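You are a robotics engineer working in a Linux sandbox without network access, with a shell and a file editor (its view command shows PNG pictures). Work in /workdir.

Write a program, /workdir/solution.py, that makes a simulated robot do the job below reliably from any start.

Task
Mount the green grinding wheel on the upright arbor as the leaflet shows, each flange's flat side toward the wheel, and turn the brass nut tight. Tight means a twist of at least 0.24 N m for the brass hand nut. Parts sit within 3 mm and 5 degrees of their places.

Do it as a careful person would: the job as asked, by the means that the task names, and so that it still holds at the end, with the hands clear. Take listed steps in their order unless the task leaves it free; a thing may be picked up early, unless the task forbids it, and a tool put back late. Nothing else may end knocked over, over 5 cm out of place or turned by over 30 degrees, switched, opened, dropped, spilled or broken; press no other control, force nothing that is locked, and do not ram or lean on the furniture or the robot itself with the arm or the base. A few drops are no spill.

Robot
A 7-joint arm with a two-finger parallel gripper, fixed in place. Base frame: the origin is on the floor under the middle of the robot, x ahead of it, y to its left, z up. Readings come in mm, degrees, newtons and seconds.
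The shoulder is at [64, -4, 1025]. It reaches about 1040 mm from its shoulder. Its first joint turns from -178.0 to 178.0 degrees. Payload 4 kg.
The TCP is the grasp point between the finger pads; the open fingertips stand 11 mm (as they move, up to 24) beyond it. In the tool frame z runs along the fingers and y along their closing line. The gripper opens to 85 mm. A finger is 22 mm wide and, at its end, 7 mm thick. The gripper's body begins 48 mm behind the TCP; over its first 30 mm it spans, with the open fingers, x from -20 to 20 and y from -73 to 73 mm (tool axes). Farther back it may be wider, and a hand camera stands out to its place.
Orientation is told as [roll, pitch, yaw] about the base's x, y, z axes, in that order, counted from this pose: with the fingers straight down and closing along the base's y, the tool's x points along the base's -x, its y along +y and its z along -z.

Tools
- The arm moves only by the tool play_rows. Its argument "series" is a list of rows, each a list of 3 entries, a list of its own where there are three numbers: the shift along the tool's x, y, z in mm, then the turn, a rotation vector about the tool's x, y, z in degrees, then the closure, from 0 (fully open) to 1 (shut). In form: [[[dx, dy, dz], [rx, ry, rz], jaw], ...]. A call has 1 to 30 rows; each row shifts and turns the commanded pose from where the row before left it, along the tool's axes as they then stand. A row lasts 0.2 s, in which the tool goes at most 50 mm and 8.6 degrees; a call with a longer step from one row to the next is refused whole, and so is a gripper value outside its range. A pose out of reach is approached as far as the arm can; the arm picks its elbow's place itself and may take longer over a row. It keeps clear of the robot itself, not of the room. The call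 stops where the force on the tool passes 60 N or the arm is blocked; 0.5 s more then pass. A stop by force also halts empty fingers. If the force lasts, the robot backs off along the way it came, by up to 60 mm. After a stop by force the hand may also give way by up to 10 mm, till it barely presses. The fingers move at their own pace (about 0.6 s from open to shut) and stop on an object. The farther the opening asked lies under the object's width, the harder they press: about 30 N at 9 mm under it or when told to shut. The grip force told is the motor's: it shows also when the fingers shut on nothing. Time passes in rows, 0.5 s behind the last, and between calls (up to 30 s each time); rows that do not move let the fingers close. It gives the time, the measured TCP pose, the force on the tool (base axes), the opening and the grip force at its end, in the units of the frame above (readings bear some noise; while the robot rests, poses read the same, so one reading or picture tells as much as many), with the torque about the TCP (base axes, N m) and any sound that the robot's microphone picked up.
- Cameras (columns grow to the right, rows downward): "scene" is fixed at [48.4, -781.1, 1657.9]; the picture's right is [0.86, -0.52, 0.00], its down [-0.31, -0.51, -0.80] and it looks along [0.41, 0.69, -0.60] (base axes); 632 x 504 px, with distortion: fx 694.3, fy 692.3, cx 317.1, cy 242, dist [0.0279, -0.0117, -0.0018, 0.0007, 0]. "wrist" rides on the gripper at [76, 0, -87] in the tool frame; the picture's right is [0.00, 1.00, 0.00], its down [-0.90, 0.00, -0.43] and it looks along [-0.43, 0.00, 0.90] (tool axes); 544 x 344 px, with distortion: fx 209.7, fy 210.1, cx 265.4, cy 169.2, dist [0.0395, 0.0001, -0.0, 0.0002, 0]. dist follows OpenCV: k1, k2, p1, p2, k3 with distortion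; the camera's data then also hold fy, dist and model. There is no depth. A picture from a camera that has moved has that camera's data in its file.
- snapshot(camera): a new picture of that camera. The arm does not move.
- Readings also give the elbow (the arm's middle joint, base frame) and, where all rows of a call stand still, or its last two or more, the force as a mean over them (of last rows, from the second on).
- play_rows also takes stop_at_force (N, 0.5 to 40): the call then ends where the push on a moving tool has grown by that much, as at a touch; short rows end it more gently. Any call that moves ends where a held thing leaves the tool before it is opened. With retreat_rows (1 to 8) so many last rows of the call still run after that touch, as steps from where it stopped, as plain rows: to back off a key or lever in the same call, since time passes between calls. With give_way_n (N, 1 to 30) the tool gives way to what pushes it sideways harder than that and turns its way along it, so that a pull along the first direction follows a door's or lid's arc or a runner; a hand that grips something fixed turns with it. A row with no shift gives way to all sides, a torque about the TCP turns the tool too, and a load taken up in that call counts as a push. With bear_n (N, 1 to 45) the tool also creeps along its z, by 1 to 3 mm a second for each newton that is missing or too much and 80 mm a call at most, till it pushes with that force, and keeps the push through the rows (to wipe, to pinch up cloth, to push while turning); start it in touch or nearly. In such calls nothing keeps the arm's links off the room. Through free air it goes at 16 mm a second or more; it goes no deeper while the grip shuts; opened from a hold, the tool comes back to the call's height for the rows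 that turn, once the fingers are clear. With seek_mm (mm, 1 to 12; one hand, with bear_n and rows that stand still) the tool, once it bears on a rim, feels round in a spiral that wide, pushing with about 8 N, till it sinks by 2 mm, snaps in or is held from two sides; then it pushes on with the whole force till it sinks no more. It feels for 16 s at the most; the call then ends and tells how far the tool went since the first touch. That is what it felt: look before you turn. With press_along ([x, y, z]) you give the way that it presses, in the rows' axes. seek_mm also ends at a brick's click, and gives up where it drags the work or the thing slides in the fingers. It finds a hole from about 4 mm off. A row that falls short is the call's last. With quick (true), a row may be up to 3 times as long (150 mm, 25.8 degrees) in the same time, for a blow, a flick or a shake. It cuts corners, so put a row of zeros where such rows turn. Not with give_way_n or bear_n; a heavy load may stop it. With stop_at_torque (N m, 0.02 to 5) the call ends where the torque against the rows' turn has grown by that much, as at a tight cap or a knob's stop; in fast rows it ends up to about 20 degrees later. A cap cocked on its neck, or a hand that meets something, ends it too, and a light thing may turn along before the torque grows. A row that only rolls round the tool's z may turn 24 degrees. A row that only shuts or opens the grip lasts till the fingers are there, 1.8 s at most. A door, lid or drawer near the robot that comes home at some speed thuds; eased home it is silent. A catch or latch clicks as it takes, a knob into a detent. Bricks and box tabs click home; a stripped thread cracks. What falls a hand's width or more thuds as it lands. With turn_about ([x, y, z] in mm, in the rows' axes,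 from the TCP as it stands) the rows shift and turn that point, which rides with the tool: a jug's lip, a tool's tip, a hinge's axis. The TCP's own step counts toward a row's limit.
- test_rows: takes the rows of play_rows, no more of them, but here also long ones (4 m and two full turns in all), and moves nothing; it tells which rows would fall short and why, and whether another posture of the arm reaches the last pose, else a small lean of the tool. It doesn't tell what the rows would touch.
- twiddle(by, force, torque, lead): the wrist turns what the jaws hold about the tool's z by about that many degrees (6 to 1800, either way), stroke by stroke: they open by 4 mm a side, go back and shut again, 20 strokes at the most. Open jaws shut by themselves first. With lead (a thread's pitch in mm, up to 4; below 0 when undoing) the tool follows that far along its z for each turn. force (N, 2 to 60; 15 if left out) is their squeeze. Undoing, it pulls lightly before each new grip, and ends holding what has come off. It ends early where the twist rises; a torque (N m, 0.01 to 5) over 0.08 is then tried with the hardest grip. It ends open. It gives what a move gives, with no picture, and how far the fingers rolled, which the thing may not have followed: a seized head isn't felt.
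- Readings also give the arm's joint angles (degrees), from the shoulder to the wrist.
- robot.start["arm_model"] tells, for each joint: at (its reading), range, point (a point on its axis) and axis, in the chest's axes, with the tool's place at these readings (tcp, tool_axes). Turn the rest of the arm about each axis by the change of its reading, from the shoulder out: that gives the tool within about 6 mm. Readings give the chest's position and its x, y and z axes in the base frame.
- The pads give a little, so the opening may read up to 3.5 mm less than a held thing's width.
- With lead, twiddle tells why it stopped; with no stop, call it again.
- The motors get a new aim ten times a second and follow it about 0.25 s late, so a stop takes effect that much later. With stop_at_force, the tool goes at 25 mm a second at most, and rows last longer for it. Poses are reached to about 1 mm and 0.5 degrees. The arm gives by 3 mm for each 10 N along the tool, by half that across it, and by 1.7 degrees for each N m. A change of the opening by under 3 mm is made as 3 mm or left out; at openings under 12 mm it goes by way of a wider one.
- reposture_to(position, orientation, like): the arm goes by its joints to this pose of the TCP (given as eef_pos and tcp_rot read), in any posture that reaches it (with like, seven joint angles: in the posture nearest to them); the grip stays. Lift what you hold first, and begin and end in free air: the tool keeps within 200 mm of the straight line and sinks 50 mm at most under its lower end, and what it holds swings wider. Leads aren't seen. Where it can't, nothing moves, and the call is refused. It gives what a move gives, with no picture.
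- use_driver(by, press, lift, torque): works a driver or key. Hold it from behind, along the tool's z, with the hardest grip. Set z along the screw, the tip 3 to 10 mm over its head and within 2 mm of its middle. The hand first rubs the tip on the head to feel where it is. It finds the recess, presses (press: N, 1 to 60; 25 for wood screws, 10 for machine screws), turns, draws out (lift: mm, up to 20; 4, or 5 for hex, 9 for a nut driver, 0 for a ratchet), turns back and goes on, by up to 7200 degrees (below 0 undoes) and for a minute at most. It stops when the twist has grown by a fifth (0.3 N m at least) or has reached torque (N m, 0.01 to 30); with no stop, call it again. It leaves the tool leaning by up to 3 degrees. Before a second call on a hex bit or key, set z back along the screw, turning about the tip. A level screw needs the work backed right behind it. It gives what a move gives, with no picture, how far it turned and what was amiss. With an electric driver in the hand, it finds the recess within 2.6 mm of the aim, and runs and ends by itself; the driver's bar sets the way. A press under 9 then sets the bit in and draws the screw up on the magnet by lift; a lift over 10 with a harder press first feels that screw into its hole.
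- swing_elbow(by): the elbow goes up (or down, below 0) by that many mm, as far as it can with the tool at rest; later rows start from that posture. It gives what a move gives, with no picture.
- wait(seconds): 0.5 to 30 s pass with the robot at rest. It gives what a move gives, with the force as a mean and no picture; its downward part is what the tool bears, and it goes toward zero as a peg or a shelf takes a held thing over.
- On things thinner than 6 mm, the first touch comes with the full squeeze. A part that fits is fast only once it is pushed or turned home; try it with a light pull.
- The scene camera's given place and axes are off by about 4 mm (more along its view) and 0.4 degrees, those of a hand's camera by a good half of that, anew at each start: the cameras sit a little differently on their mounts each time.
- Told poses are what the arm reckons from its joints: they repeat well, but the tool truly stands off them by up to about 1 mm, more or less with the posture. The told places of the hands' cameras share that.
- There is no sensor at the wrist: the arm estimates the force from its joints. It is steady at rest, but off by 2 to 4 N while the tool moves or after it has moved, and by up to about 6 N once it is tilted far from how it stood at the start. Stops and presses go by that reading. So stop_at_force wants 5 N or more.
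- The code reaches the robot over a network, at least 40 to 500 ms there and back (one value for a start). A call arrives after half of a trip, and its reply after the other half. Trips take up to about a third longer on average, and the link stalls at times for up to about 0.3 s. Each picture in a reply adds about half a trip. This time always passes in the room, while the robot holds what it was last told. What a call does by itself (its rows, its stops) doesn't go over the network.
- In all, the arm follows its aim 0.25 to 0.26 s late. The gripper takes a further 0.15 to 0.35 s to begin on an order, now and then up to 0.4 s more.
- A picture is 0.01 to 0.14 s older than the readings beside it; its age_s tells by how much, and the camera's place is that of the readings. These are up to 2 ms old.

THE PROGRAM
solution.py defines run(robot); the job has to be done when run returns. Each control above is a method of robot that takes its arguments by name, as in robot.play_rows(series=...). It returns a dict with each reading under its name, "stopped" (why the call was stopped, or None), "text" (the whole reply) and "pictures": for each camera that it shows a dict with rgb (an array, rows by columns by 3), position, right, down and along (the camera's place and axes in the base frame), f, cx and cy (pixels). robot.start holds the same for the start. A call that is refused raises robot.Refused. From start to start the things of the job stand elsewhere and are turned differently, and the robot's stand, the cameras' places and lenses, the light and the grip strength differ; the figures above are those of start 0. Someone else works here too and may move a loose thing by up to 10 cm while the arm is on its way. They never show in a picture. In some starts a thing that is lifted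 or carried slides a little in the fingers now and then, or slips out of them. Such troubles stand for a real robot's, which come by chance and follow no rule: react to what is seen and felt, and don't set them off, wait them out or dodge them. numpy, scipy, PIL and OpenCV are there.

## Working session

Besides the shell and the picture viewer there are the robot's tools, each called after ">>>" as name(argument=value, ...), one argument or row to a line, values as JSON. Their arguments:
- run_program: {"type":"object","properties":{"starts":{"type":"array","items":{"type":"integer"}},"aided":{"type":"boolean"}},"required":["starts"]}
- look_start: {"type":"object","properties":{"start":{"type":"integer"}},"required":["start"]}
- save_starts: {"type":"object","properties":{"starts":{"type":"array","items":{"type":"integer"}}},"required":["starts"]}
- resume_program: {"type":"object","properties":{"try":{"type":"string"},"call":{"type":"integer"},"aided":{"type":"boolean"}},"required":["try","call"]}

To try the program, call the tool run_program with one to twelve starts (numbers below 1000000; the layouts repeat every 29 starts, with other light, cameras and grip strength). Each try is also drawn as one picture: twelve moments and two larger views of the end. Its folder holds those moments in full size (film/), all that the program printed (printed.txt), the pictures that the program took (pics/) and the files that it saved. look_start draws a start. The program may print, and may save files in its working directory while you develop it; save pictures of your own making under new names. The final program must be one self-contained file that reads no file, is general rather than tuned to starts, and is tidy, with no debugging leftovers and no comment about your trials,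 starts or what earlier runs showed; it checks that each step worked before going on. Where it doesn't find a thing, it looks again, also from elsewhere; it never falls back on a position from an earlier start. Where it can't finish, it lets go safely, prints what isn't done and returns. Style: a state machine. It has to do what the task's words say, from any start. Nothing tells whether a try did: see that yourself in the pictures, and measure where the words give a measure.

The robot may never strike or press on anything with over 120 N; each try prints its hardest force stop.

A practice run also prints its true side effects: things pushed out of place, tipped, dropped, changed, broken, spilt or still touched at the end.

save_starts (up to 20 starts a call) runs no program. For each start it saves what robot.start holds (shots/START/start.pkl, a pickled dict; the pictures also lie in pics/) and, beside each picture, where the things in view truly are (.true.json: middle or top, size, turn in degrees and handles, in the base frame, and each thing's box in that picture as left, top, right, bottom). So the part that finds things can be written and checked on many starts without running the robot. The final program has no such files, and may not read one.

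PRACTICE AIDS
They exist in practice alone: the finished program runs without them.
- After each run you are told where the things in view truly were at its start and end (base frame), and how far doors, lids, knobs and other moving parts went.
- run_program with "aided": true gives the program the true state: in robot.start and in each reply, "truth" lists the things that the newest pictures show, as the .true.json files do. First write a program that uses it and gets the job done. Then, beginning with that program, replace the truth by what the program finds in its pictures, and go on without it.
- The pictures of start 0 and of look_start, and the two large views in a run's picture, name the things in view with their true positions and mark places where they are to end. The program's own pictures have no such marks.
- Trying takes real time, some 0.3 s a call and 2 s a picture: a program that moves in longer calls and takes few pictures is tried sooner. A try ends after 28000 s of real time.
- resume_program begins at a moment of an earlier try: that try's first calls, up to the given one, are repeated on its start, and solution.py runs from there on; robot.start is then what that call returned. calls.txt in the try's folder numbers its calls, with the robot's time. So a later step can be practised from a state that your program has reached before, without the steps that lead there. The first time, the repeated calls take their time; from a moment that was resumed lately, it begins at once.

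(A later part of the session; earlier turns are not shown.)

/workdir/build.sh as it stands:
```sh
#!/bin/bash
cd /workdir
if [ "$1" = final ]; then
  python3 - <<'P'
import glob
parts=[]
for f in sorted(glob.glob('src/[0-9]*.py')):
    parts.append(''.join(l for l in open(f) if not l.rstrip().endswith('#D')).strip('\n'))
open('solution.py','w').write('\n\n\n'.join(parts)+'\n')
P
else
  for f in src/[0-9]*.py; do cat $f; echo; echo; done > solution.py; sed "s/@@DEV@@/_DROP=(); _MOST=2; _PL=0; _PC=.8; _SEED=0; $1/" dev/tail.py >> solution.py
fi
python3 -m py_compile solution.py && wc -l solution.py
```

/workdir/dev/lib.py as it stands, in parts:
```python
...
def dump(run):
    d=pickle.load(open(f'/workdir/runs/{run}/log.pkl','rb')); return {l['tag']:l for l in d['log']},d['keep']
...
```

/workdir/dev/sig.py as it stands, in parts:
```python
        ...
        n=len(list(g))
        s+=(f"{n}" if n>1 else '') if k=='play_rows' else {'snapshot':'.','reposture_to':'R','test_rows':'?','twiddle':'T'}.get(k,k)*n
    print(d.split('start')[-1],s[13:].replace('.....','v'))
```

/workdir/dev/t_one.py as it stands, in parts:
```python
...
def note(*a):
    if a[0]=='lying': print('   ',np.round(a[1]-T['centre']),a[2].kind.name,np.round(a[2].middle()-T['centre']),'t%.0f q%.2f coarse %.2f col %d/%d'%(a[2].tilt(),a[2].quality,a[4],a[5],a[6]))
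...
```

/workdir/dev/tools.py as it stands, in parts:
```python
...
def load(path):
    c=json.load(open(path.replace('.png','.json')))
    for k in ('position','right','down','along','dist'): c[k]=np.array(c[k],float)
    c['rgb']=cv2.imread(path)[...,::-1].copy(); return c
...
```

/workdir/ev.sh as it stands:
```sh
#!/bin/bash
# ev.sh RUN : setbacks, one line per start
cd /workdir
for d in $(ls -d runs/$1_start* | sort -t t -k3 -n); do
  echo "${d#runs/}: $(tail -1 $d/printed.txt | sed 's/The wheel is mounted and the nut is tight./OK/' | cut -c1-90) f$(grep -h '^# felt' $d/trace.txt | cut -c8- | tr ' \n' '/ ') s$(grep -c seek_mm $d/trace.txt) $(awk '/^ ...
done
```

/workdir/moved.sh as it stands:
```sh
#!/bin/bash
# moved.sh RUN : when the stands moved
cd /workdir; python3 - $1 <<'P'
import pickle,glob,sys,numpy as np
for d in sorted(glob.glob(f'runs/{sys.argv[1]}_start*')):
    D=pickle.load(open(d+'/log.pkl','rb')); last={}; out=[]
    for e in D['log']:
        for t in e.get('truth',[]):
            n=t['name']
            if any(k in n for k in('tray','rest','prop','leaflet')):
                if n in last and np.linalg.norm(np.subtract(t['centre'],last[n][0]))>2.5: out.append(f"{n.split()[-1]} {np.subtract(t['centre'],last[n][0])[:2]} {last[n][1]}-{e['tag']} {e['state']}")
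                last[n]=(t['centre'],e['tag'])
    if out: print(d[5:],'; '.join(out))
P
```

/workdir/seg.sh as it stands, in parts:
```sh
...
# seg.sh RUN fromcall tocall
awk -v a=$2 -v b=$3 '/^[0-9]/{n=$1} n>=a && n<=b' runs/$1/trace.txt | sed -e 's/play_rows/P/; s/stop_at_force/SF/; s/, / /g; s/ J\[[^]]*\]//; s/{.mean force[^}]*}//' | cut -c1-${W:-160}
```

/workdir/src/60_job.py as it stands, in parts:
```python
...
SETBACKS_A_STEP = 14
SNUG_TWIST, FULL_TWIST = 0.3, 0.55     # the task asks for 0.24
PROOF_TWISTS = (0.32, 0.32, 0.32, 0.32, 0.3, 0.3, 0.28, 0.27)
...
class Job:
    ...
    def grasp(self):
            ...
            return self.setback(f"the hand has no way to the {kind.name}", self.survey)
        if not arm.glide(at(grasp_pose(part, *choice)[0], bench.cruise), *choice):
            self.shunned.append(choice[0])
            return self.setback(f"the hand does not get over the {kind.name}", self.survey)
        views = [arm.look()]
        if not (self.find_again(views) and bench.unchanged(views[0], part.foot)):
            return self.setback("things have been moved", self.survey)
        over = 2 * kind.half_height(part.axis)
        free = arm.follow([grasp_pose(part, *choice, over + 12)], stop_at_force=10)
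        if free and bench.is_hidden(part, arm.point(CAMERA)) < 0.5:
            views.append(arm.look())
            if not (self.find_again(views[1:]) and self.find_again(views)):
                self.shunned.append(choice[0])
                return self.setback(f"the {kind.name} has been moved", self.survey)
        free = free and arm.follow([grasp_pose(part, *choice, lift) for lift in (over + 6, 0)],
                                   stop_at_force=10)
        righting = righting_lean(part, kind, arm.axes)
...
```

>>> run_program(
  starts=[18,51,19,42,80],
  aided=true,
)

```text
start 18: the program ran to its end; ended at 666 s after 228 calls; force stops 0; side effects: none; picture: runs/046_start18/film.png
truly, at the start (base frame, mm): wheel flange middle [520.0, 454.0, 746.0], turned -77.0 degrees; paper blotter middle [607.0, 324.0, 758.0], turned -103.0 degrees; reducing bush middle [610.0, 146.0, 749.0], turned 159.0 degrees; green grinding wheel middle [596.0, 2.0, 780.0], turned -95.0 degrees; paper blotter middle [586.0, 236.0, 758.0], turned -103.0 degrees; wheel flange middle [676.0, 435.0, 747.0], turned -130.0 degrees; brass hand nut middle [694.0, 74.0, 748.0], turned 169.0 degrees; blotter rest middle [596.0, 280.0, 751.0], turned -103.0 degrees
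truly, at the end (base frame, mm): paper blotter middle [685.0, 230.0, 824.0], turned -91.0 degrees; green grinding wheel middle [684.0, 230.0, 814.0], turned 12.0 degrees; wheel flange middle [685.0, 229.0, 831.0], turned 140.0 degrees; brass hand nut middle [685.0, 230.0, 846.0], turned 155.0 degrees; blotter rest middle [596.0, 280.0, 751.0], turned -103.0 degrees; round wooden prop middle [596.0, 2.0, 755.0], turned -95.0 degrees; arbor leaflet middle [912.0, 220.0, 873.0], turned -89.0 degrees
The wheel is mounted and the nut is tight.

start 51: the program ran to its end; ended at 711 s after 251 calls; force stops 0; side effects: none; picture: runs/046_start51/film.png
truly, at the start (base frame, mm): wheel flange middle [591.0, 435.0, 746.0], turned -100.0 degrees; paper blotter middle [457.0, 237.0, 758.0], turned -88.0 degrees; reducing bush middle [583.0, 289.0, 749.0], turned -126.0 degrees; green grinding wheel middle [543.0, 16.0, 780.0], turned -65.0 degrees; paper blotter middle [460.0, 147.0, 758.0], turned -88.0 degrees; wheel flange middle [612.0, 358.0, 747.0], turned -159.0 degrees; brass hand nut middle [526.0, 377.0, 748.0], turned 8.0 degrees
truly, at the end (base frame, mm): paper blotter middle [635.0, 180.0, 824.0], turned -92.0 degrees; green grinding wheel middle [635.0, 181.0, 814.0], turned -67.0 degrees; wheel flange middle [635.0, 180.0, 831.0], turned -21.0 degrees; brass hand nut middle [635.0, 180.0, 846.0], turned -41.0 degrees; blotter rest middle [459.0, 192.0, 751.0], turned -88.0 degrees; round wooden prop middle [544.0, 17.0, 755.0], turned -65.0 degrees; arbor leaflet middle [813.0, 196.0, 873.0], turned -79.0 degrees
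The wheel is mounted and the nut is tight.

start 19: the program ran to its end; ended at 684 s after 235 calls; force stops 0; side effects: none; picture: runs/046_start19/film.png
truly, at the start (base frame, mm): wheel flange middle [610.0, 353.0, 746.0], turned -108.0 degrees; paper blotter middle [624.0, 210.0, 758.0], turned -88.0 degrees; reducing bush middle [618.0, -113.0, 749.0], turned -78.0 degrees; green grinding wheel middle [655.0, -20.0, 780.0], turned -97.0 degrees; paper blotter middle [627.0, 120.0, 758.0], turned -88.0 degrees; wheel flange middle [712.0, 260.0, 747.0], turned 153.0 degrees; brass hand nut middle [507.0, 130.0, 748.0], turned -19.0 degrees; clamp plate middle [575.0, -375.0, 744.0], turned -90.0 degrees; orange scrap tray middle [670.0, -225.0, 755.0], turned 0.0 degrees; round wooden prop middle [655.0, -20.0, 755.0], turned -97.0 degrees
truly, at the end (base frame, mm): paper blotter middle [735.0, 131.0, 824.0], turned -102.0 degrees; green grinding wheel middle [734.0, 130.0, 814.0], turned -100.0 degrees; wheel flange middle [735.0, 129.0, 831.0], turned 92.0 degrees; brass hand nut middle [735.0, 130.0, 846.0], turned -43.0 degrees; blotter rest middle [626.0, 165.0, 751.0], turned -88.0 degrees; round wooden prop middle [655.0, -19.0, 755.0], turned -97.0 degrees; arbor leaflet middle [974.0, 89.0, 873.0], turned -82.0 degrees
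The wheel is mounted and the nut is tight.

start 42: the program ran to its end; ended at 553 s after 196 calls; force stops 0; side effects: none; picture: runs/046_start42/film.png
truly, at the start (base frame, mm): wheel flange middle [475.0, 318.0, 746.0], turned -80.0 degrees; paper blotter middle [503.0, 203.0, 758.0], turned -100.0 degrees; reducing bush middle [646.0, 26.0, 749.0], turned -151.0 degrees; green grinding wheel middle [527.0, -20.0, 780.0], turned -91.0 degrees; paper blotter middle [488.0, 115.0, 758.0], turned -100.0 degrees; wheel flange middle [616.0, 288.0, 747.0], turned -152.0 degrees; brass hand nut middle [436.0, -8.0, 748.0], turned 159.0 degrees; orange scrap tray middle [570.0, -225.0, 755.0], turned 0.0 degrees; round wooden prop middle [527.0, -20.0, 755.0], turned -91.0 degrees; clamp plate middle [475.0, -375.0, 744.0], turned -90.0 degrees; cracked bag bracket middle [690.0, -425.0, 765.0], turned -90.0 degrees; blotter rest middle [495.0, 159.0, 751.0], turned -100.0 degrees
truly, at the end (base frame, mm): paper blotter middle [635.0, 131.0, 824.0], turned -96.0 degrees; green grinding wheel middle [636.0, 130.0, 814.0], turned -92.0 degrees; wheel flange middle [635.0, 130.0, 831.0], turned -166.0 degrees; brass hand nut middle [635.0, 130.0, 846.0], turned 149.0 degrees; blotter rest middle [495.0, 159.0, 751.0], turned -100.0 degrees; round wooden prop middle [529.0, -19.0, 755.0], turned -91.0 degrees; arbor leaflet middle [858.0, 76.0, 873.0], turned -89.0 degrees
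The wheel is mounted and the nut is tight.

start 80: the program ran to its end; ended at 557 s after 200 calls; force stops 0; side effects: none; picture: runs/046_start80/film.png
truly, at the start (base frame, mm): wheel flange middle [591.0, 435.0, 746.0], turned -100.0 degrees; paper blotter middle [457.0, 237.0, 758.0], turned -88.0 degrees; reducing bush middle [583.0, 289.0, 749.0], turned -126.0 degrees; green grinding wheel middle [543.0, 16.0, 780.0], turned -65.0 degrees; paper blotter middle [460.0, 147.0, 758.0], turned -88.0 degrees; wheel flange middle [612.0, 358.0, 747.0], turned -159.0 degrees; brass hand nut middle [526.0, 377.0, 748.0], turned 8.0 degrees; round wooden prop middle [543.0, 16.0, 755.0], turned -65.0 degrees; orange scrap tray middle [570.0, -175.0, 755.0], turned 0.0 degrees; blotter rest middle [459.0, 192.0, 751.0], turned -88.0 degrees
truly, at the end (base frame, mm): paper blotter middle [635.0, 180.0, 824.0], turned -90.0 degrees; green grinding wheel middle [636.0, 180.0, 814.0], turned -64.0 degrees; wheel flange middle [635.0, 180.0, 831.0], turned -173.0 degrees; brass hand nut middle [635.0, 180.0, 846.0], turned -39.0 degrees; blotter rest middle [459.0, 192.0, 751.0], turned -88.0 degrees; round wooden prop middle [544.0, 17.0, 755.0], turned -65.0 degrees; arbor leaflet middle [813.0, 196.0, 873.0], turned -79.0 degrees
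The wheel is mounted and the nut is tight.
```

```bash
cd /workdir; ./ev.sh 046; for r in 046_start51 046_start80 046_start42; do echo $r; n=$(grep -n "STATE screw" runs/$r/trace.txt | head -1 | cut -d: -f1); tail -n +$n runs/$r/trace.txt | grep -E "twiddle|torque" | sed -e 's/play_rows/P/; s/stop_at_force/SF/; s/, / /g; s/ J\[[^]]*\]//; s/{.mean force[^}]*}//; s/ F\[[^]]*\]//' | cut -c1-150; done; ./moved.sh 046
```

```text
046_start18: OK f1+0/7  s0 
046_start19: OK f1+1/7  s0 [137 upper flange has been moved]
046_start42: OK f1+2/1  s0 
046_start51: OK f1+1/7  s0 [149 upper flange has been moved]
046_start80: OK f1+2/2  s0 
046_start51
197 twiddle 0 {'by': 720.0 'force': 20 'torque': 0.3 'lead': 1.75} t456.9 p[635.2 180.2 873.4] r[0.2 -0.1 89.2] w51.2 g0.1 
200 twiddle 0 {'by': 720.0 'force': 20 'torque': 0.3 'lead': 1.75} t519.9 p[635.3 180.0 870.7] r[0.1 -0.4 90.1] w51.2 g0.1 
203 twiddle 0 {'by': 720.0 'force': 20 'torque': 0.3 'lead': 1.75} t583.7 p[635.2 179.3 866.7] r[-0.1 -0.8 89.9] w51.2 g0.2 
206 twiddle 0 {'by': 320.0 'force': 20 'torque': 0.3 'lead': 1.75} t598.1 p[635.1 179.9 866.3] r[0.0 0.0 74.2] w51.2 g0.1 {'stopped': 'the twist at th
210 P 6 {'stop_at_torque': 0.32} t607.7 p[635.1 180.3 866.8] r[0.1 -0.2 112.3] w34.8 g20.9 
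214 P 20 {'stop_at_torque': 0.55} t618.8 p[635.2 179.7 866.1] r[0.1 -0.2 117.3] w34.8 g20.3 
218 P 6 {'stop_at_torque': 0.32} t625.2 p[635.1 180.0 866.3] r[0.3 -0.1 158.2] w33.5 g20.6 {'stopped': 'stopped in row 3: the torque grew by the amoun
222 P 20 {'stop_at_torque': 0.55} t635.2 p[635.6 179.3 866.6] r[-0.2 -0.1 128.4] w33.5 g20.6 
226 P 20 {'stop_at_torque': 0.55} t645.4 p[634.9 179.7 865.8] r[-0.1 0.3 139.2] w34.8 g21.0 
230 P 20 {'stop_at_torque': 0.55} t656.5 p[635.5 179.5 866.7] r[0.1 0.2 153.6] w34.0 g20.9 {'stopped': 'stopped in row 20: the torque grew by the amou
234 P 20 {'stop_at_torque': 0.55} t668.5 p[635.9 179.6 866.1] r[-0.2 -0.2 161.1] w34.0 g20.6 
238 P 20 {'stop_at_torque': 0.55} t680.7 p[635.0 179.9 865.7] r[-0.1 0.0 172.2] w34.8 g20.1 
242 P 20 {'stop_at_torque': 0.55} t691.1 p[636.2 180.0 866.4] r[-0.1 -0.1 -176.3] w33.5 g20.3 
246 P 20 {'stop_at_torque': 0.55} t702.6 p[635.1 179.8 865.9] r[-0.1 0.1 -165.7] w34.5 g21.4 
046_start80
166 twiddle 0 {'by': 720.0 'force': 20 'torque': 0.3 'lead': 1.75} t372.6 p[635.2 180.2 874.8] r[0.8 0.2 89.9] w51.2 g0.1 
169 twiddle 0 {'by': 720.0 'force': 20 'torque': 0.3 'lead': 1.75} t434.9 p[634.8 179.9 870.8] r[0.2 0.1 90.0] w51.2 g0.1 
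172 twiddle 0 {'by': 720.0 'force': 20 'torque': 0.3 'lead': 1.75} t497.2 p[635.0 179.6 868.3] r[-0.3 -0.7 90.1] w51.2 g0.0 
175 twiddle 0 {'by': 320.0 'force': 20 'torque': 0.3 'lead': 1.75} t511.9 p[634.6 178.8 867.2] r[0.1 0.0 71.1] w51.2 g0.0 {'stopped': 'the twist at th
179 P 6 {'stop_at_torque': 0.32} t519.7 p[635.0 179.1 867.2] r[-0.2 0.1 112.3] w34.9 g29.6 
183 P 20 {'stop_at_torque': 0.55} t527.1 p[635.1 179.3 867.9] r[-0.3 0.2 154.1] w34.0 g28.3 {'stopped': 'stopped in row 6: the torque grew by the amou
187 P 7 {'stop_at_torque': 0.32} t532.7 p[635.0 179.6 867.3] r[-0.1 -0.2 156.4] w33.6 g29.8 {'stopped': 'stopped in row 3: the torque grew by the amou
191 P 20 {'stop_at_torque': 0.55} t542.8 p[635.3 178.8 867.4] r[-0.2 -0.3 128.4] w34.0 g30.1 
195 P 20 {'stop_at_torque': 0.55} t549.5 p[634.5 179.6 867.0] r[-0.1 0.0 -177.9] w34.0 g29.5 {'stopped': 'stopped in row 4: the torque grew by the amo
046_start42
170 twiddle 0 {'by': 720.0 'force': 20 'torque': 0.3 'lead': 1.75} t387.7 p[634.1 131.2 874.0] r[-0.7 -0.1 90.2] w51.5 g0.1 
173 twiddle 0 {'by': 720.0 'force': 20 'torque': 0.3 'lead': 1.75} t450.0 p[634.5 130.9 871.0] r[0.1 0.1 89.6] w51.5 g0.0 
176 twiddle 0 {'by': 720.0 'force': 20 'torque': 0.3 'lead': 1.75} t512.6 p[634.7 130.9 866.8] r[1.1 0.1 90.2] w51.5 g0.1 
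179 twiddle 0 {'by': 320.0 'force': 20 'torque': 0.3 'lead': 1.75} t527.3 p[634.2 130.1 867.0] r[0.0 0.2 81.3] w50.8 g0.0 {'stopped': 'the twist at th
183 P 6 {'stop_at_torque': 0.32} t534.0 p[634.7 130.6 866.1] r[0.0 0.1 159.4] w34.6 g44.7 {'stopped': 'stopped in row 2: the torque grew by the amount
187 P 20 {'stop_at_torque': 0.55} t539.9 p[633.9 131.1 866.7] r[0.1 0.1 160.7] w33.8 g44.9 {'stopped': 'stopped in row 3: the torque grew by the amoun
191 P 20 {'stop_at_torque': 0.55} t546.3 p[634.5 130.5 867.1] r[-0.3 0.1 162.5] w33.5 g44.7 {'stopped': 'stopped in row 7: the torque grew by the amou
```

```bash
cd /workdir; sed -i 's/SNUG_TWIST, FULL_TWIST = 0.3, 0.55 /SNUG_TWIST, FULL_TWIST = 0.3, 0.65 /' src/60_job.py; ./build.sh; grep -n "FULL_TWIST =" solution.py
```

```text
1763 solution.py
1189:SNUG_TWIST, FULL_TWIST = 0.3, 0.65     # the task asks for 0.24
```

>>> run_program(
  starts=[42,80,25],
  aided=true,
)

```text
start 42: the program ran to its end; ended at 614 s after 213 calls; force stops 0; side effects: none; picture: runs/047_start42/film.png
truly, at the start (base frame, mm): wheel flange middle [475.0, 318.0, 746.0], turned -80.0 degrees; paper blotter middle [503.0, 203.0, 758.0], turned -100.0 degrees; reducing bush middle [646.0, 26.0, 749.0], turned -151.0 degrees; green grinding wheel middle [527.0, -20.0, 780.0], turned -91.0 degrees; paper blotter middle [488.0, 115.0, 758.0], turned -100.0 degrees; wheel flange middle [616.0, 288.0, 747.0], turned -152.0 degrees; brass hand nut middle [436.0, -8.0, 748.0], turned 159.0 degrees; orange scrap tray middle [570.0, -225.0, 755.0], turned 0.0 degrees; round wooden prop middle [527.0, -20.0, 755.0], turned -91.0 degrees; clamp plate middle [475.0, -375.0, 744.0], turned -90.0 degrees; cracked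 bag bracket middle [690.0, -425.0, 765.0], turned -90.0 degrees; blotter rest middle [495.0, 159.0, 751.0], turned -100.0 degrees
truly, at the end (base frame, mm): paper blotter middle [635.0, 130.0, 824.0], turned -96.0 degrees; green grinding wheel middle [636.0, 130.0, 814.0], turned -92.0 degrees; wheel flange middle [635.0, 130.0, 831.0], turned -16.0 degrees; brass hand nut middle [635.0, 130.0, 846.0], turned 146.0 degrees; blotter rest middle [495.0, 159.0, 751.0], turned -100.0 degrees; round wooden prop middle [527.0, -20.0, 755.0], turned -91.0 degrees; arbor leaflet middle [858.0, 76.0, 873.0], turned -89.0 degrees
The wheel is mounted and the nut is tight.

start 80: the program ran to its end; ended at 676 s after 235 calls; force stops 0; side effects: none; picture: runs/047_start80/film.png
truly, at the start (base frame, mm): wheel flange middle [591.0, 435.0, 746.0], turned -100.0 degrees; paper blotter middle [457.0, 237.0, 758.0], turned -88.0 degrees; reducing bush middle [583.0, 289.0, 749.0], turned -126.0 degrees; green grinding wheel middle [543.0, 16.0, 780.0], turned -65.0 degrees; paper blotter middle [460.0, 147.0, 758.0], turned -88.0 degrees; wheel flange middle [612.0, 358.0, 747.0], turned -159.0 degrees; brass hand nut middle [526.0, 377.0, 748.0], turned 8.0 degrees; round wooden prop middle [543.0, 16.0, 755.0], turned -65.0 degrees; orange scrap tray middle [570.0, -175.0, 755.0], turned 0.0 degrees; blotter rest middle [459.0, 192.0, 751.0], turned -88.0 degrees
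truly, at the end (base frame, mm): paper blotter middle [635.0, 179.0, 824.0], turned -92.0 degrees; green grinding wheel middle [634.0, 180.0, 814.0], turned -68.0 degrees; wheel flange middle [635.0, 180.0, 831.0], turned 178.0 degrees; brass hand nut middle [635.0, 180.0, 846.0], turned -43.0 degrees; blotter rest middle [459.0, 192.0, 751.0], turned -88.0 degrees; round wooden prop middle [543.0, 16.0, 755.0], turned -65.0 degrees; arbor leaflet middle [813.0, 196.0, 873.0], turned -79.0 degrees
The wheel is mounted and the nut is tight.

start 25: the program ran to its end; ended at 585 s after 193 calls; force stops 0; side effects: none; picture: runs/047_start25/film.png
truly, at the start (base frame, mm): wheel flange middle [500.0, 277.0, 746.0], turned -72.0 degrees; paper blotter middle [463.0, 97.0, 758.0], turned -97.0 degrees; reducing bush middle [651.0, 147.0, 749.0], turned -141.0 degrees; green grinding wheel middle [566.0, -181.0, 780.0], turned -56.0 degrees; paper blotter middle [452.0, 8.0, 758.0], turned -97.0 degrees; wheel flange middle [665.0, 230.0, 747.0], turned -78.0 degrees; brass hand nut middle [618.0, -59.0, 748.0], turned 42.0 degrees; blotter rest middle [457.0, 52.0, 751.0], turned -97.0 degrees
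truly, at the end (base frame, mm): paper blotter middle [635.0, 30.0, 824.0], turned -91.0 degrees; green grinding wheel middle [635.0, 30.0, 814.0], turned -52.0 degrees; wheel flange middle [635.0, 30.0, 831.0], turned 35.0 degrees; brass hand nut middle [635.0, 30.0, 846.0], turned 24.0 degrees; blotter rest middle [457.0, 52.0, 751.0], turned -97.0 degrees; round wooden prop middle [566.0, -181.0, 755.0], turned -56.0 degrees
The wheel is mounted and the nut is tight.
```

```bash
cd /workdir; ./ev.sh 047; tail -7 runs/046_start51/calls.txt; cat > solution.py <<'E'
import numpy as np, pickle
def run(robot):
    def rows(n, deg, jaw, dz=0): return [[[0,0,dz],[0,0,deg],jaw]]*n
    def nut():
        r = robot.snapshot(camera='wrist')
        return [(t.get('yaw')) for t in r['truth'] if 'nut' in t['name']][0]
    o = 1 - 46.6/85
    P = robot.play_rows
    r = P(series=rows(2, 0, o))
    r = P(series=rows(8, 8, o, (r['eef_pos'][2]-866)/8))
    first = y = nut(); print('first', first)
    for k in range(12):
        P(series=rows(2, 0, 1)); P(series=rows(12, -2.5, 1)); y = nut()
        if (y - first + 180) % 360 - 180 > 12: break
        P(series=rows(2, 0, o)); P(series=rows(3, 7.6, o))
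    print('undone after', k, y)
    P(series=rows(2, 0, o)); P(series=rows(3, 7.6, o)); P(series=rows(2, 0, 1))
    out = []
    for cycle in range(4):
        for d, stop in ((-2.7, lambda a: a > 50), (2.3, lambda a: a < 9)):
            for k in range(26):
                r = P(series=rows(1, d, 1)); a = (nut() - first + 180) % 360 - 180
                out.append((d, r['tcp_rot'][2], r['ft_torque'][2], r['grip_width'], a))
                if stop(a): break
        P(series=rows(2, 0, o)); P(series=rows(1, 3.5, o)); P(series=rows(2, 0, 1))
    pickle.dump(out, open('out.pkl', 'wb'))
    P(series=rows(2, 0, o))
E
```

```text
047_start25: OK f1+2/1  s0 
047_start42: OK f1+2/2  s0 [135 upper flange has been moved]
047_start80: OK f1+2/6  s0 [32 lower flange has slipped][37 lower flange is not on the arbor]
245 696.8 s play_rows
246 702.6 s play_rows
247 704.0 s play_rows
248 705.0 s play_rows
249 708.2 s play_rows
250 708.4 s snapshot
251 710.8 s play_rows
```

>>> resume_program(
  try="046_start51",
  call=247,
  aided=true,
)

```text
start 51: the program ran to its end; ended at 953 s after 364 calls; force stops 0; side effects: none; picture: runs/048_start51/film.png
truly, at the start (base frame, mm): wheel flange middle [591.0, 435.0, 746.0], turned -100.0 degrees; paper blotter middle [457.0, 237.0, 758.0], turned -88.0 degrees; reducing bush middle [583.0, 289.0, 749.0], turned -126.0 degrees; green grinding wheel middle [543.0, 16.0, 780.0], turned -65.0 degrees; paper blotter middle [460.0, 147.0, 758.0], turned -88.0 degrees; wheel flange middle [612.0, 358.0, 747.0], turned -159.0 degrees; brass hand nut middle [526.0, 377.0, 748.0], turned 8.0 degrees
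truly, at the end (base frame, mm): paper blotter middle [635.0, 180.0, 824.0], turned -92.0 degrees; green grinding wheel middle [635.0, 181.0, 814.0], turned -67.0 degrees; wheel flange middle [635.0, 180.0, 831.0], turned -20.0 degrees; brass hand nut middle [635.0, 180.0, 846.0], turned -35.0 degrees; arbor leaflet middle [813.0, 196.0, 873.0], turned -79.0 degrees; blotter rest middle [459.0, 192.0, 751.0], turned -88.0 degrees; round wooden prop middle [544.0, 17.0, 755.0], turned -65.0 degrees; orange scrap tray middle [570.0, -175.0, 755.0], turned 0.0 degrees
first -42.0
undone after 10 -4.0
```

```bash
cd /workdir; python3 - <<'E'
import pickle, numpy as np
o = np.array(pickle.load(open('/workdir/runs/048_start51/out.pkl','rb')))
for lo in range(6, 54, 5):
    on = o[(o[:,0]>0)&(o[:,4]>=lo)&(o[:,4]<lo+5),2]; off = o[(o[:,0]<0)&(o[:,4]>=lo)&(o[:,4]<lo+5),2]
    print(lo, lo+4, len(on), round(on.mean(),2) if len(on) else None, len(off), round(off.mean(),2) if len(off) else None)
E
./build.sh final; grep -c "note(\|_STATE\|#D\|truth" solution.py; awk 'length>116' solution.py | wc -l
```

```text
6 10 8 0.36 9 -0.2
11 15 10 0.26 5 -0.31
16 20 11 0.15 6 -0.16
21 25 11 0.08 6 -0.14
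26 30 9 0.03 6 -0.06
31 35 8 0.01 5 -0.04
36 40 11 0.01 4 -0.12
41 45 9 0.02 8 -0.01
46 50 8 -0.0 8 -0.03
51 55 0 None 4 -0.06
1682 solution.py
0
0
```

```bash
cd /workdir; cp solution.py dev/final_v3.py
```

```text
(no output)
```

>>> run_program(
  starts=[1013,1014,1015,1016,1017,1018,1019,1020,1021,1022,1023,1024],
)

```text
start 1013: the program ran to its end; ended at 726 s after 235 calls; force stops 0; side effects: none; picture: runs/049_start1013/film.png
truly, at the start (base frame, mm): wheel flange middle [515.0, 377.0, 746.0], turned -102.0 degrees; paper blotter middle [454.0, 246.0, 758.0], turned -70.0 degrees; reducing bush middle [491.0, -22.0, 749.0], turned 2.0 degrees; green grinding wheel middle [549.0, -52.0, 780.0], turned -90.0 degrees; paper blotter middle [485.0, 162.0, 758.0], turned -70.0 degrees; wheel flange middle [552.0, 489.0, 747.0], turned -164.0 degrees; brass hand nut middle [614.0, 348.0, 748.0], turned 36.0 degrees; blotter rest middle [470.0, 204.0, 751.0], turned -70.0 degrees
truly, at the end (base frame, mm): paper blotter middle [635.0, 180.0, 824.0], turned -92.0 degrees; green grinding wheel middle [635.0, 180.0, 814.0], turned -94.0 degrees; wheel flange middle [635.0, 180.0, 831.0], turned -168.0 degrees; brass hand nut middle [635.0, 180.0, 846.0], turned -11.0 degrees; blotter rest middle [470.0, 204.0, 751.0], turned -70.0 degrees; round wooden prop middle [550.0, -53.0, 755.0], turned -89.0 degrees; arbor leaflet middle [812.0, 130.0, 873.0], turned -93.0 degrees
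The wheel is mounted and the nut is tight.

start 1014: the program ran to its end; ended at 623 s after 214 calls; force stops 0; side effects: none; picture: runs/049_start1014/film.png
truly, at the start (base frame, mm): wheel flange middle [540.0, 359.0, 746.0], turned -112.0 degrees; paper blotter middle [510.0, 273.0, 758.0], turned -93.0 degrees; reducing bush middle [425.0, 214.0, 749.0], turned -117.0 degrees; green grinding wheel middle [538.0, 27.0, 780.0], turned -108.0 degrees; paper blotter middle [506.0, 183.0, 758.0], turned -93.0 degrees; wheel flange middle [497.0, 442.0, 747.0], turned 156.0 degrees; brass hand nut middle [692.0, 325.0, 748.0], turned 106.0 degrees; round wooden prop middle [538.0, 27.0, 755.0], turned -108.0 degrees; blotter rest middle [508.0, 228.0, 751.0], turned -93.0 degrees; orange scrap tray middle [570.0, -175.0, 755.0], turned 0.0 degrees
truly, at the end (base frame, mm): paper blotter middle [635.0, 180.0, 824.0], turned -96.0 degrees; green grinding wheel middle [635.0, 180.0, 814.0], turned -109.0 degrees; wheel flange middle [635.0, 180.0, 831.0], turned 123.0 degrees; brass hand nut middle [635.0, 180.0, 846.0], turned -127.0 degrees; blotter rest middle [508.0, 228.0, 751.0], turned -93.0 degrees; round wooden prop middle [539.0, 28.0, 755.0], turned -108.0 degrees
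The wheel is mounted and the nut is tight.

start 1015: the program ran to its end; ended at 639 s after 220 calls; force stops 0; side effects: none; picture: runs/049_start1015/film.png
truly, at the start (base frame, mm): wheel flange middle [691.0, 213.0, 746.0], turned -96.0 degrees; paper blotter middle [585.0, 100.0, 758.0], turned -90.0 degrees; reducing bush middle [724.0, 149.0, 749.0], turned 167.0 degrees; green grinding wheel middle [669.0, -155.0, 780.0], turned -85.0 degrees; paper blotter middle [585.0, 10.0, 758.0], turned -90.0 degrees; wheel flange middle [580.0, -75.0, 747.0], turned -1.0 degrees; brass hand nut middle [565.0, 172.0, 748.0], turned -93.0 degrees; blotter rest middle [585.0, 55.0, 751.0], turned -90.0 degrees; round wooden prop middle [669.0, -155.0, 755.0], turned -85.0 degrees
truly, at the end (base frame, mm): paper blotter middle [736.0, 29.0, 824.0], turned -90.0 degrees; green grinding wheel middle [735.0, 29.0, 814.0], turned -152.0 degrees; wheel flange middle [735.0, 30.0, 831.0], turned 16.0 degrees; brass hand nut middle [735.0, 30.0, 846.0], turned -122.0 degrees; blotter rest middle [585.0, 55.0, 751.0], turned -90.0 degrees; round wooden prop middle [670.0, -155.0, 755.0], turned -85.0 degrees
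The wheel is mounted and the nut is tight.

start 1016: the program ran to its end; ended at 660 s after 218 calls; force stops 0; side effects: none; picture: runs/049_start1016/film.png
truly, at the start (base frame, mm): wheel flange middle [450.0, 301.0, 746.0], turned -99.0 degrees; paper blotter middle [428.0, 147.0, 758.0], turned -84.0 degrees; reducing bush middle [583.0, -44.0, 749.0], turned -159.0 degrees; green grinding wheel middle [501.0, -83.0, 780.0], turned -99.0 degrees; paper blotter middle [437.0, 57.0, 758.0], turned -84.0 degrees; wheel flange middle [552.0, 330.0, 747.0], turned -177.0 degrees; brass hand nut middle [502.0, 149.0, 748.0], turned 152.0 degrees; blotter rest middle [432.0, 102.0, 751.0], turned -84.0 degrees
truly, at the end (base frame, mm): paper blotter middle [585.0, 79.0, 824.0], turned -97.0 degrees; green grinding wheel middle [586.0, 80.0, 814.0], turned -103.0 degrees; wheel flange middle [585.0, 80.0, 831.0], turned 159.0 degrees; brass hand nut middle [585.0, 80.0, 846.0], turned -82.0 degrees; blotter rest middle [432.0, 102.0, 751.0], turned -84.0 degrees; round wooden prop middle [502.0, -82.0, 755.0], turned -99.0 degrees; arbor leaflet middle [777.0, 120.0, 873.0], turned -81.0 degrees
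The wheel is mounted and the nut is tight.

start 1017: the program ran to its end; ended at 639 s after 219 calls; force stops 0; side effects: none; picture: runs/049_start1017/film.png
truly, at the start (base frame, mm): wheel flange middle [473.0, 294.0, 746.0], turned -92.0 degrees; paper blotter middle [447.0, 97.0, 758.0], turned -112.0 degrees; reducing bush middle [610.0, 181.0, 749.0], turned -165.0 degrees; green grinding wheel middle [546.0, -141.0, 780.0], turned -87.0 degrees; paper blotter middle [414.0, 13.0, 758.0], turned -112.0 degrees; wheel flange middle [485.0, 225.0, 747.0], turned -90.0 degrees; brass hand nut middle [666.0, 269.0, 748.0], turned -36.0 degrees; round wooden prop middle [546.0, -141.0, 755.0], turned -87.0 degrees; blotter rest middle [430.0, 55.0, 751.0], turned -112.0 degrees; orange scrap tray middle [520.0, -275.0, 755.0], turned 0.0 degrees
truly, at the end (base frame, mm): paper blotter middle [585.0, 80.0, 824.0], turned -91.0 degrees; green grinding wheel middle [586.0, 80.0, 814.0], turned -71.0 degrees; wheel flange middle [585.0, 80.0, 831.0], turned -108.0 degrees; brass hand nut middle [585.0, 80.0, 846.0], turned 39.0 degrees; blotter rest middle [430.0, 55.0, 751.0], turned -112.0 degrees; round wooden prop middle [546.0, -141.0, 755.0], turned -87.0 degrees; arbor leaflet middle [824.0, 25.0, 873.0], turned -96.0 degrees
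The wheel is mounted and the nut is tight.

start 1018: the program ran to its end; ended at 719 s after 249 calls; force stops 0; side effects: none; picture: runs/049_start1018/film.png
truly, at the start (base frame, mm): wheel flange middle [524.0, 331.0, 746.0], turned -87.0 degrees; paper blotter middle [453.0, 207.0, 758.0], turned -72.0 degrees; reducing bush middle [664.0, 89.0, 749.0], turned 82.0 degrees; green grinding wheel middle [632.0, -14.0, 780.0], turned -90.0 degrees; paper blotter middle [480.0, 122.0, 758.0], turned -72.0 degrees; wheel flange middle [430.0, 409.0, 747.0], turned 52.0 degrees; brass hand nut middle [509.0, 47.0, 748.0], turned -176.0 degrees; blotter rest middle [467.0, 165.0, 751.0], turned -72.0 degrees
truly, at the end (base frame, mm): paper blotter middle [635.0, 180.0, 824.0], turned -89.0 degrees; green grinding wheel middle [635.0, 179.0, 814.0], turned -78.0 degrees; wheel flange middle [635.0, 180.0, 831.0], turned 14.0 degrees; brass hand nut middle [635.0, 180.0, 846.0], turned 167.0 degrees; blotter rest middle [467.0, 165.0, 751.0], turned -72.0 degrees; round wooden prop middle [632.0, -14.0, 755.0], turned -90.0 degrees; arbor leaflet middle [874.0, 124.0, 873.0], turned -75.0 degrees
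The wheel is mounted and the nut is tight.

start 1019: the program ran to its end; ended at 790 s after 258 calls; force stops 0; side effects: none; picture: runs/049_start1019/film.png
truly, at the start (base frame, mm): wheel flange middle [646.0, 402.0, 746.0], turned -112.0 degrees; paper blotter middle [521.0, 313.0, 758.0], turned -76.0 degrees; reducing bush middle [586.0, 123.0, 749.0], turned 58.0 degrees; green grinding wheel middle [540.0, 22.0, 780.0], turned -110.0 degrees; paper blotter middle [543.0, 226.0, 758.0], turned -76.0 degrees; wheel flange middle [644.0, 314.0, 747.0], turned -43.0 degrees; brass hand nut middle [662.0, 64.0, 748.0], turned -131.0 degrees
truly, at the end (base frame, mm): paper blotter middle [685.0, 180.0, 824.0], turned -91.0 degrees; green grinding wheel middle [686.0, 180.0, 814.0], turned -113.0 degrees; wheel flange middle [685.0, 180.0, 831.0], turned -61.0 degrees; brass hand nut middle [685.0, 180.0, 846.0], turned -154.0 degrees; blotter rest middle [532.0, 269.0, 751.0], turned -76.0 degrees; round wooden prop middle [541.0, 21.0, 755.0], turned -110.0 degrees
The wheel is mounted and the nut is tight.

start 1020: the program ran to its end; ended at 599 s after 211 calls; force stops 0; side effects: none; picture: runs/049_start1020/film.png
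truly, at the start (base frame, mm): wheel flange middle [547.0, 258.0, 746.0], turned -111.0 degrees; paper blotter middle [532.0, 120.0, 758.0], turned -97.0 degrees; reducing bush middle [558.0, -139.0, 749.0], turned -174.0 degrees; green grinding wheel middle [692.0, -59.0, 780.0], turned -91.0 degrees; paper blotter middle [522.0, 31.0, 758.0], turned -97.0 degrees; wheel flange middle [678.0, 348.0, 747.0], turned -85.0 degrees; brass hand nut middle [553.0, -54.0, 748.0], turned 34.0 degrees; blotter rest middle [527.0, 75.0, 751.0], turned -97.0 degrees; round wooden prop middle [692.0, -59.0, 755.0], turned -91.0 degrees; orange scrap tray middle [620.0, -275.0, 755.0], turned 0.0 degrees
truly, at the end (base frame, mm): paper blotter middle [685.0, 80.0, 824.0], turned -91.0 degrees; green grinding wheel middle [686.0, 80.0, 814.0], turned -93.0 degrees; wheel flange middle [685.0, 80.0, 831.0], turned -102.0 degrees; brass hand nut middle [685.0, 80.0, 846.0], turned 26.0 degrees; blotter rest middle [527.0, 75.0, 751.0], turned -97.0 degrees; round wooden prop middle [693.0, -60.0, 755.0], turned -91.0 degrees
The wheel is mounted and the nut is tight.

start 1021: the program ran to its end; ended at 621 s after 197 calls; force stops 0; side effects: none; picture: runs/049_start1021/film.png
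truly, at the start (base frame, mm): wheel flange middle [510.0, 347.0, 746.0], turned -70.0 degrees; paper blotter middle [400.0, 231.0, 758.0], turned -81.0 degrees; reducing bush middle [391.0, 65.0, 749.0], turned 68.0 degrees; green grinding wheel middle [591.0, -60.0, 780.0], turned -59.0 degrees; paper blotter middle [414.0, 142.0, 758.0], turned -81.0 degrees; wheel flange middle [620.0, 272.0, 747.0], turned -93.0 degrees; brass hand nut middle [434.0, -86.0, 748.0], turned 79.0 degrees; blotter rest middle [407.0, 187.0, 751.0], turned -81.0 degrees; round wooden prop middle [591.0, -60.0, 755.0], turned -59.0 degrees
truly, at the end (base frame, mm): paper blotter middle [585.0, 130.0, 824.0], turned -95.0 degrees; green grinding wheel middle [584.0, 129.0, 814.0], turned -61.0 degrees; wheel flange middle [585.0, 130.0, 831.0], turned 13.0 degrees; brass hand nut middle [585.0, 130.0, 846.0], turned 79.0 degrees; blotter rest middle [407.0, 187.0, 751.0], turned -81.0 degrees; round wooden prop middle [591.0, -61.0, 755.0], turned -59.0 degrees; arbor leaflet middle [832.0, 136.0, 873.0], turned -103.0 degrees
The wheel is mounted and the nut is tight.

start 1022: the program ran to its end; ended at 643 s after 215 calls; force stops 0; side effects: none; picture: runs/049_start1022/film.png
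truly, at the start (base frame, mm): wheel flange middle [622.0, 296.0, 746.0], turned -83.0 degrees; paper blotter middle [557.0, 191.0, 758.0], turned -122.0 degrees; reducing bush middle [503.0, 36.0, 749.0], turned 8.0 degrees; green grinding wheel middle [620.0, -133.0, 780.0], turned -64.0 degrees; paper blotter middle [509.0, 115.0, 758.0], turned -122.0 degrees; wheel flange middle [603.0, -36.0, 747.0], turned -168.0 degrees; brass hand nut middle [522.0, 297.0, 748.0], turned 42.0 degrees
truly, at the end (base frame, mm): paper blotter middle [685.0, 80.0, 824.0], turned -101.0 degrees; green grinding wheel middle [686.0, 80.0, 814.0], turned -56.0 degrees; wheel flange middle [685.0, 80.0, 831.0], turned -160.0 degrees; brass hand nut middle [685.0, 80.0, 846.0], turned -4.0 degrees; blotter rest middle [533.0, 153.0, 751.0], turned -122.0 degrees; round wooden prop middle [621.0, -132.0, 755.0], turned -64.0 degrees; arbor leaflet middle [896.0, 127.0, 873.0], turned -104.0 degrees
The wheel is mounted and the nut is tight.

start 1023: the program ran to its end; ended at 573 s after 194 calls; force stops 0; side effects: none; picture: runs/049_start1023/film.png
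truly, at the start (base frame, mm): wheel flange middle [621.0, 353.0, 746.0], turned -84.0 degrees; paper blotter middle [513.0, 189.0, 758.0], turned -82.0 degrees; reducing bush middle [682.0, -71.0, 749.0], turned -89.0 degrees; green grinding wheel middle [614.0, -65.0, 780.0], turned -70.0 degrees; paper blotter middle [525.0, 100.0, 758.0], turned -82.0 degrees; wheel flange middle [535.0, 288.0, 747.0], turned 126.0 degrees; brass hand nut middle [537.0, -138.0, 748.0], turned 35.0 degrees; round wooden prop middle [614.0, -65.0, 755.0], turned -70.0 degrees; orange scrap tray middle [620.0, -275.0, 755.0], turned 0.0 degrees; clamp plate middle [525.0, -425.0, 744.0], turned -90.0 degrees; blotter rest middle [519.0, 145.0, 751.0], turned -82.0 degrees
truly, at the end (base frame, mm): paper blotter middle [685.0, 80.0, 824.0], turned -89.0 degrees; green grinding wheel middle [686.0, 81.0, 814.0], turned -66.0 degrees; wheel flange middle [685.0, 80.0, 831.0], turned 108.0 degrees; brass hand nut middle [685.0, 80.0, 846.0], turned 40.0 degrees; blotter rest middle [519.0, 145.0, 751.0], turned -82.0 degrees; round wooden prop middle [615.0, -64.0, 755.0], turned -70.0 degrees; arbor leaflet middle [912.0, 109.0, 873.0], turned -104.0 degrees
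The wheel is mounted and the nut is tight.

start 1024: the program ran to its end; ended at 1171 s after 378 calls; force stops 0; side effects: none; picture: runs/049_start1024/film.png
truly, at the start (base frame, mm): wheel flange middle [635.0, 428.0, 746.0], turned -107.0 degrees; paper blotter middle [457.0, 331.0, 758.0], turned -82.0 degrees; reducing bush middle [668.0, 10.0, 749.0], turned 137.0 degrees; green grinding wheel middle [613.0, 110.0, 780.0], turned -103.0 degrees; paper blotter middle [469.0, 241.0, 758.0], turned -82.0 degrees; wheel flange middle [463.0, 478.0, 747.0], turned 102.0 degrees; brass hand nut middle [493.0, 119.0, 748.0], turned -40.0 degrees; blotter rest middle [463.0, 286.0, 751.0], turned -82.0 degrees
truly, at the end (base frame, mm): paper blotter middle [635.0, 229.0, 824.0], turned -92.0 degrees; green grinding wheel middle [634.0, 230.0, 814.0], turned -119.0 degrees; wheel flange middle [635.0, 230.0, 831.0], turned 74.0 degrees; brass hand nut middle [635.0, 230.0, 846.0], turned -66.0 degrees; blotter rest middle [463.0, 286.0, 751.0], turned -82.0 degrees; round wooden prop middle [614.0, 110.0, 755.0], turned -103.0 degrees
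The wheel is mounted and the nut is tight.
```

```bash
cd /workdir; cat dev/sig.py; python3 dev/sig.py 203 049 2>&1 | cut -c1-420 | head -30; cat dev/sheet.py
```

```text
import itertools,glob,sys
for d in sorted(sum((glob.glob(f'/workdir/runs/{r}_start*') for r in sys.argv[2:]),[])):
    calls=[l.split() for l in open(d+'/calls.txt') if l[0].isdigit()]
    if len(calls)<int(sys.argv[1]): continue
    s=''
    for k,g in itertools.groupby(calls,key=lambda c:c[3]):
        n=len(list(g))
        s+=(f"{n}" if n>1 else '') if k=='play_rows' else {'snapshot':'.','reposture_to':'R','test_rows':'?','twiddle':'T'}.get(k,k)*n
    print(d.split('start')[-1],s[13:].replace('.....','v'))
1013 2..2v..5.8...8.8.2..5.8.R?..4..8R...8.8...5.8...5.7T2T2T2T39.
1014 2..5.8...8.8...5.8.R?..4..8R...6.8...5.8.2..2v..5.7T2T2T2T19.
1015 2..5.8...8.8...5.8.R?..4..8R...8.8...5.8...5.7T2T2T2T39.
1016 2..5.8...8.8...5.9.R?..4..8R...6.8...5.8...5.7T2T2T2T39.
1017 2..5.8...8.8...5.8.R?..4..8R...6.8...5.8.2..6.7T2T2T2T39.
1018 2..2v..5.8...6.8...5v....5.8.R?..4..8R...6.8...5.8...5.7T2T2T2T35.
1019 2..2v..5.8...8.8...5.8.R?..4..10R...8.8...5.8...5v....5.7T2T2T2T39.
1020 2..5.8...6.8...5.8.R?..4..23R...6.8...5.8...5.7T2T2T2T19.
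1022 2..5.8...6.8...5.8.R?..4..8R...10.8...5.8...5.7T2T2T2T35.
1024 2..5..8...6.8...4v....5vvvvvvvvvv....4RR?6Rv..5.8.R?..4..10R...6.8...5v....5.8...5.7T2T2T2T15.
import glob,json,cv2,sys,numpy as np
rows=[]
for d in sorted(sum((glob.glob(f'/workdir/runs/{r}_start*') for r in sys.argv[1:]),[])):
    F=sorted(glob.glob(d+'/pics/*wrist.png'),key=lambda f:int(f.split('/')[-1][:3]))
    J=[json.load(open(f[:-3]+'json')) for f in F]
    last=np.array(J[-1]['position'])
    T=[]
    for f,j in zip(F,J):
        if np.linalg.norm(np.array(j['position'])-last)<7 and np.dot(j['right'],J[-1]['right'])>.99:
            im=cv2.imread(f)[112:202,220:310]/255.; im=(im/np.percentile(im,99)).clip(0,1)**.8*255
            T.append(im.astype(np.uint8))
    n=len(T)
    # drop repeats that show the same stack
    T=(T+[np.zeros_like(T[0])]*10)[:10]
    row=np.hstack(T); cv2.putText(row,d.split('start')[-1],(2,12),0,.45,(0,255,255),1); rows.append(row)
    print(d.split('start')[-1],n,end='; ')
if len(rows)%2: rows.append(rows[0]*0)
h=len(rows)//2
cv2.imwrite('/tmp/sheet.png',np.hstack([np.vstack(rows[:h]),np.vstack(rows[h:])]))
```

```bash
cd /workdir; python3 dev/sheet.py 049; ls runs/049_start1024/pics | wc -l; ls runs/049_start1024/pics | grep png | tr '\n' ' ' | cut -c1-1500; grep -n snapshot runs/049_start1024/calls.txt | awk '{printf "%s ", $1}' | sed 's/[0-9]*://g' | cut -c1-700
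```

```text
1013 7; 1014 8; 1015 9; 1016 8; 1017 7; 1018 8; 1019 9; 1020 8; 1021 7; 1022 7; 1023 7; 1024 10; 246
000_scene.png 000_wrist.png 002_scene.png 004_wrist.png 007_wrist.png 009_wrist.png 011_wrist.png 014_wrist.png 016_wrist.png 018_wrist.png 020_wrist.png 023_wrist.png 026_wrist.png 028_wrist.png 032_wrist.png 035_wrist.png 042_wrist.png 044_wrist.png 055_wrist.png 058_wrist.png 061_wrist.png 069_wrist.png 080_wrist.png 083_wrist.png 085_wrist.png 092_wrist.png 094_wrist.png 096_wrist.png 099_wrist.png 101_wrist.png 103_wrist.png 105_wrist.png 108_wrist.png 110_wrist.png 117_wrist.png 119_wrist.png 122_wrist.png 124_wrist.png 126_wrist.png 128_wrist.png 130_wrist.png 133_wrist.png 135_wrist.png 137_wrist.png 139_wrist.png 141_wrist.png 144_wrist.png 146_wrist.png 148_wrist.png 150_wrist.png 152_wrist.png 155_wrist.png 157_wrist.png 159_wrist.png 161_wrist.png 163_wrist.png 166_wrist.png 168_wrist.png 170_wrist.png 172_wrist.png 174_wrist.png 177_wrist.png 179_wrist.png 181_wrist.png 183_wrist.png 185_wrist.png 188_wrist.png 190_wrist.png 192_wrist.png 194_wrist.png 196_wrist.png 199_wrist.png 201_wrist.png 203_wrist.png 205_wrist.png 207_wrist.png 210_wrist.png 212_wrist.png 214_wrist.png 216_wrist.png 218_wrist.png 221_wrist.png 223_wrist.png 225_wrist.png 227_wrist.png 229_wrist.png 232_wrist.png 234_wrist.png 251_wrist.png 253_wrist.png 255_wrist.png 257_wrist.png 259_wrist.png 262_wrist.png 264_wrist.png 270_wrist.png 279_wrist.png 285_wrist.png 287_wrist.png 292_wrist.png 294_wrist.png 308_wrist.png 310_wrist.png 312_wrist.png 319_wrist.png 328_wrist.png 330_wrist.png 33
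2 4 6 8 10 12 14 16 18 20 22 24 27 29 35 37 46 48 50 57 66 68 70 75 77 79 81 83 85 87 89 91 97 99 101 103 105 107 109 111 113 115 117 119 121 123 125 127 129 131 133 135 137 139 141 143 145 147 149 151 153 155 157 159 161 163 165 167 169 171 173 175 177 179 181 183 185 187 189 191 193 195 197 199 201 203 219 221 223 225 227 229 231 237 246 251 253 258 260 273 275 277 284 293 295 297 303 305 307 309 311 313 315 317 319 325 334 336 338 344 377 
```

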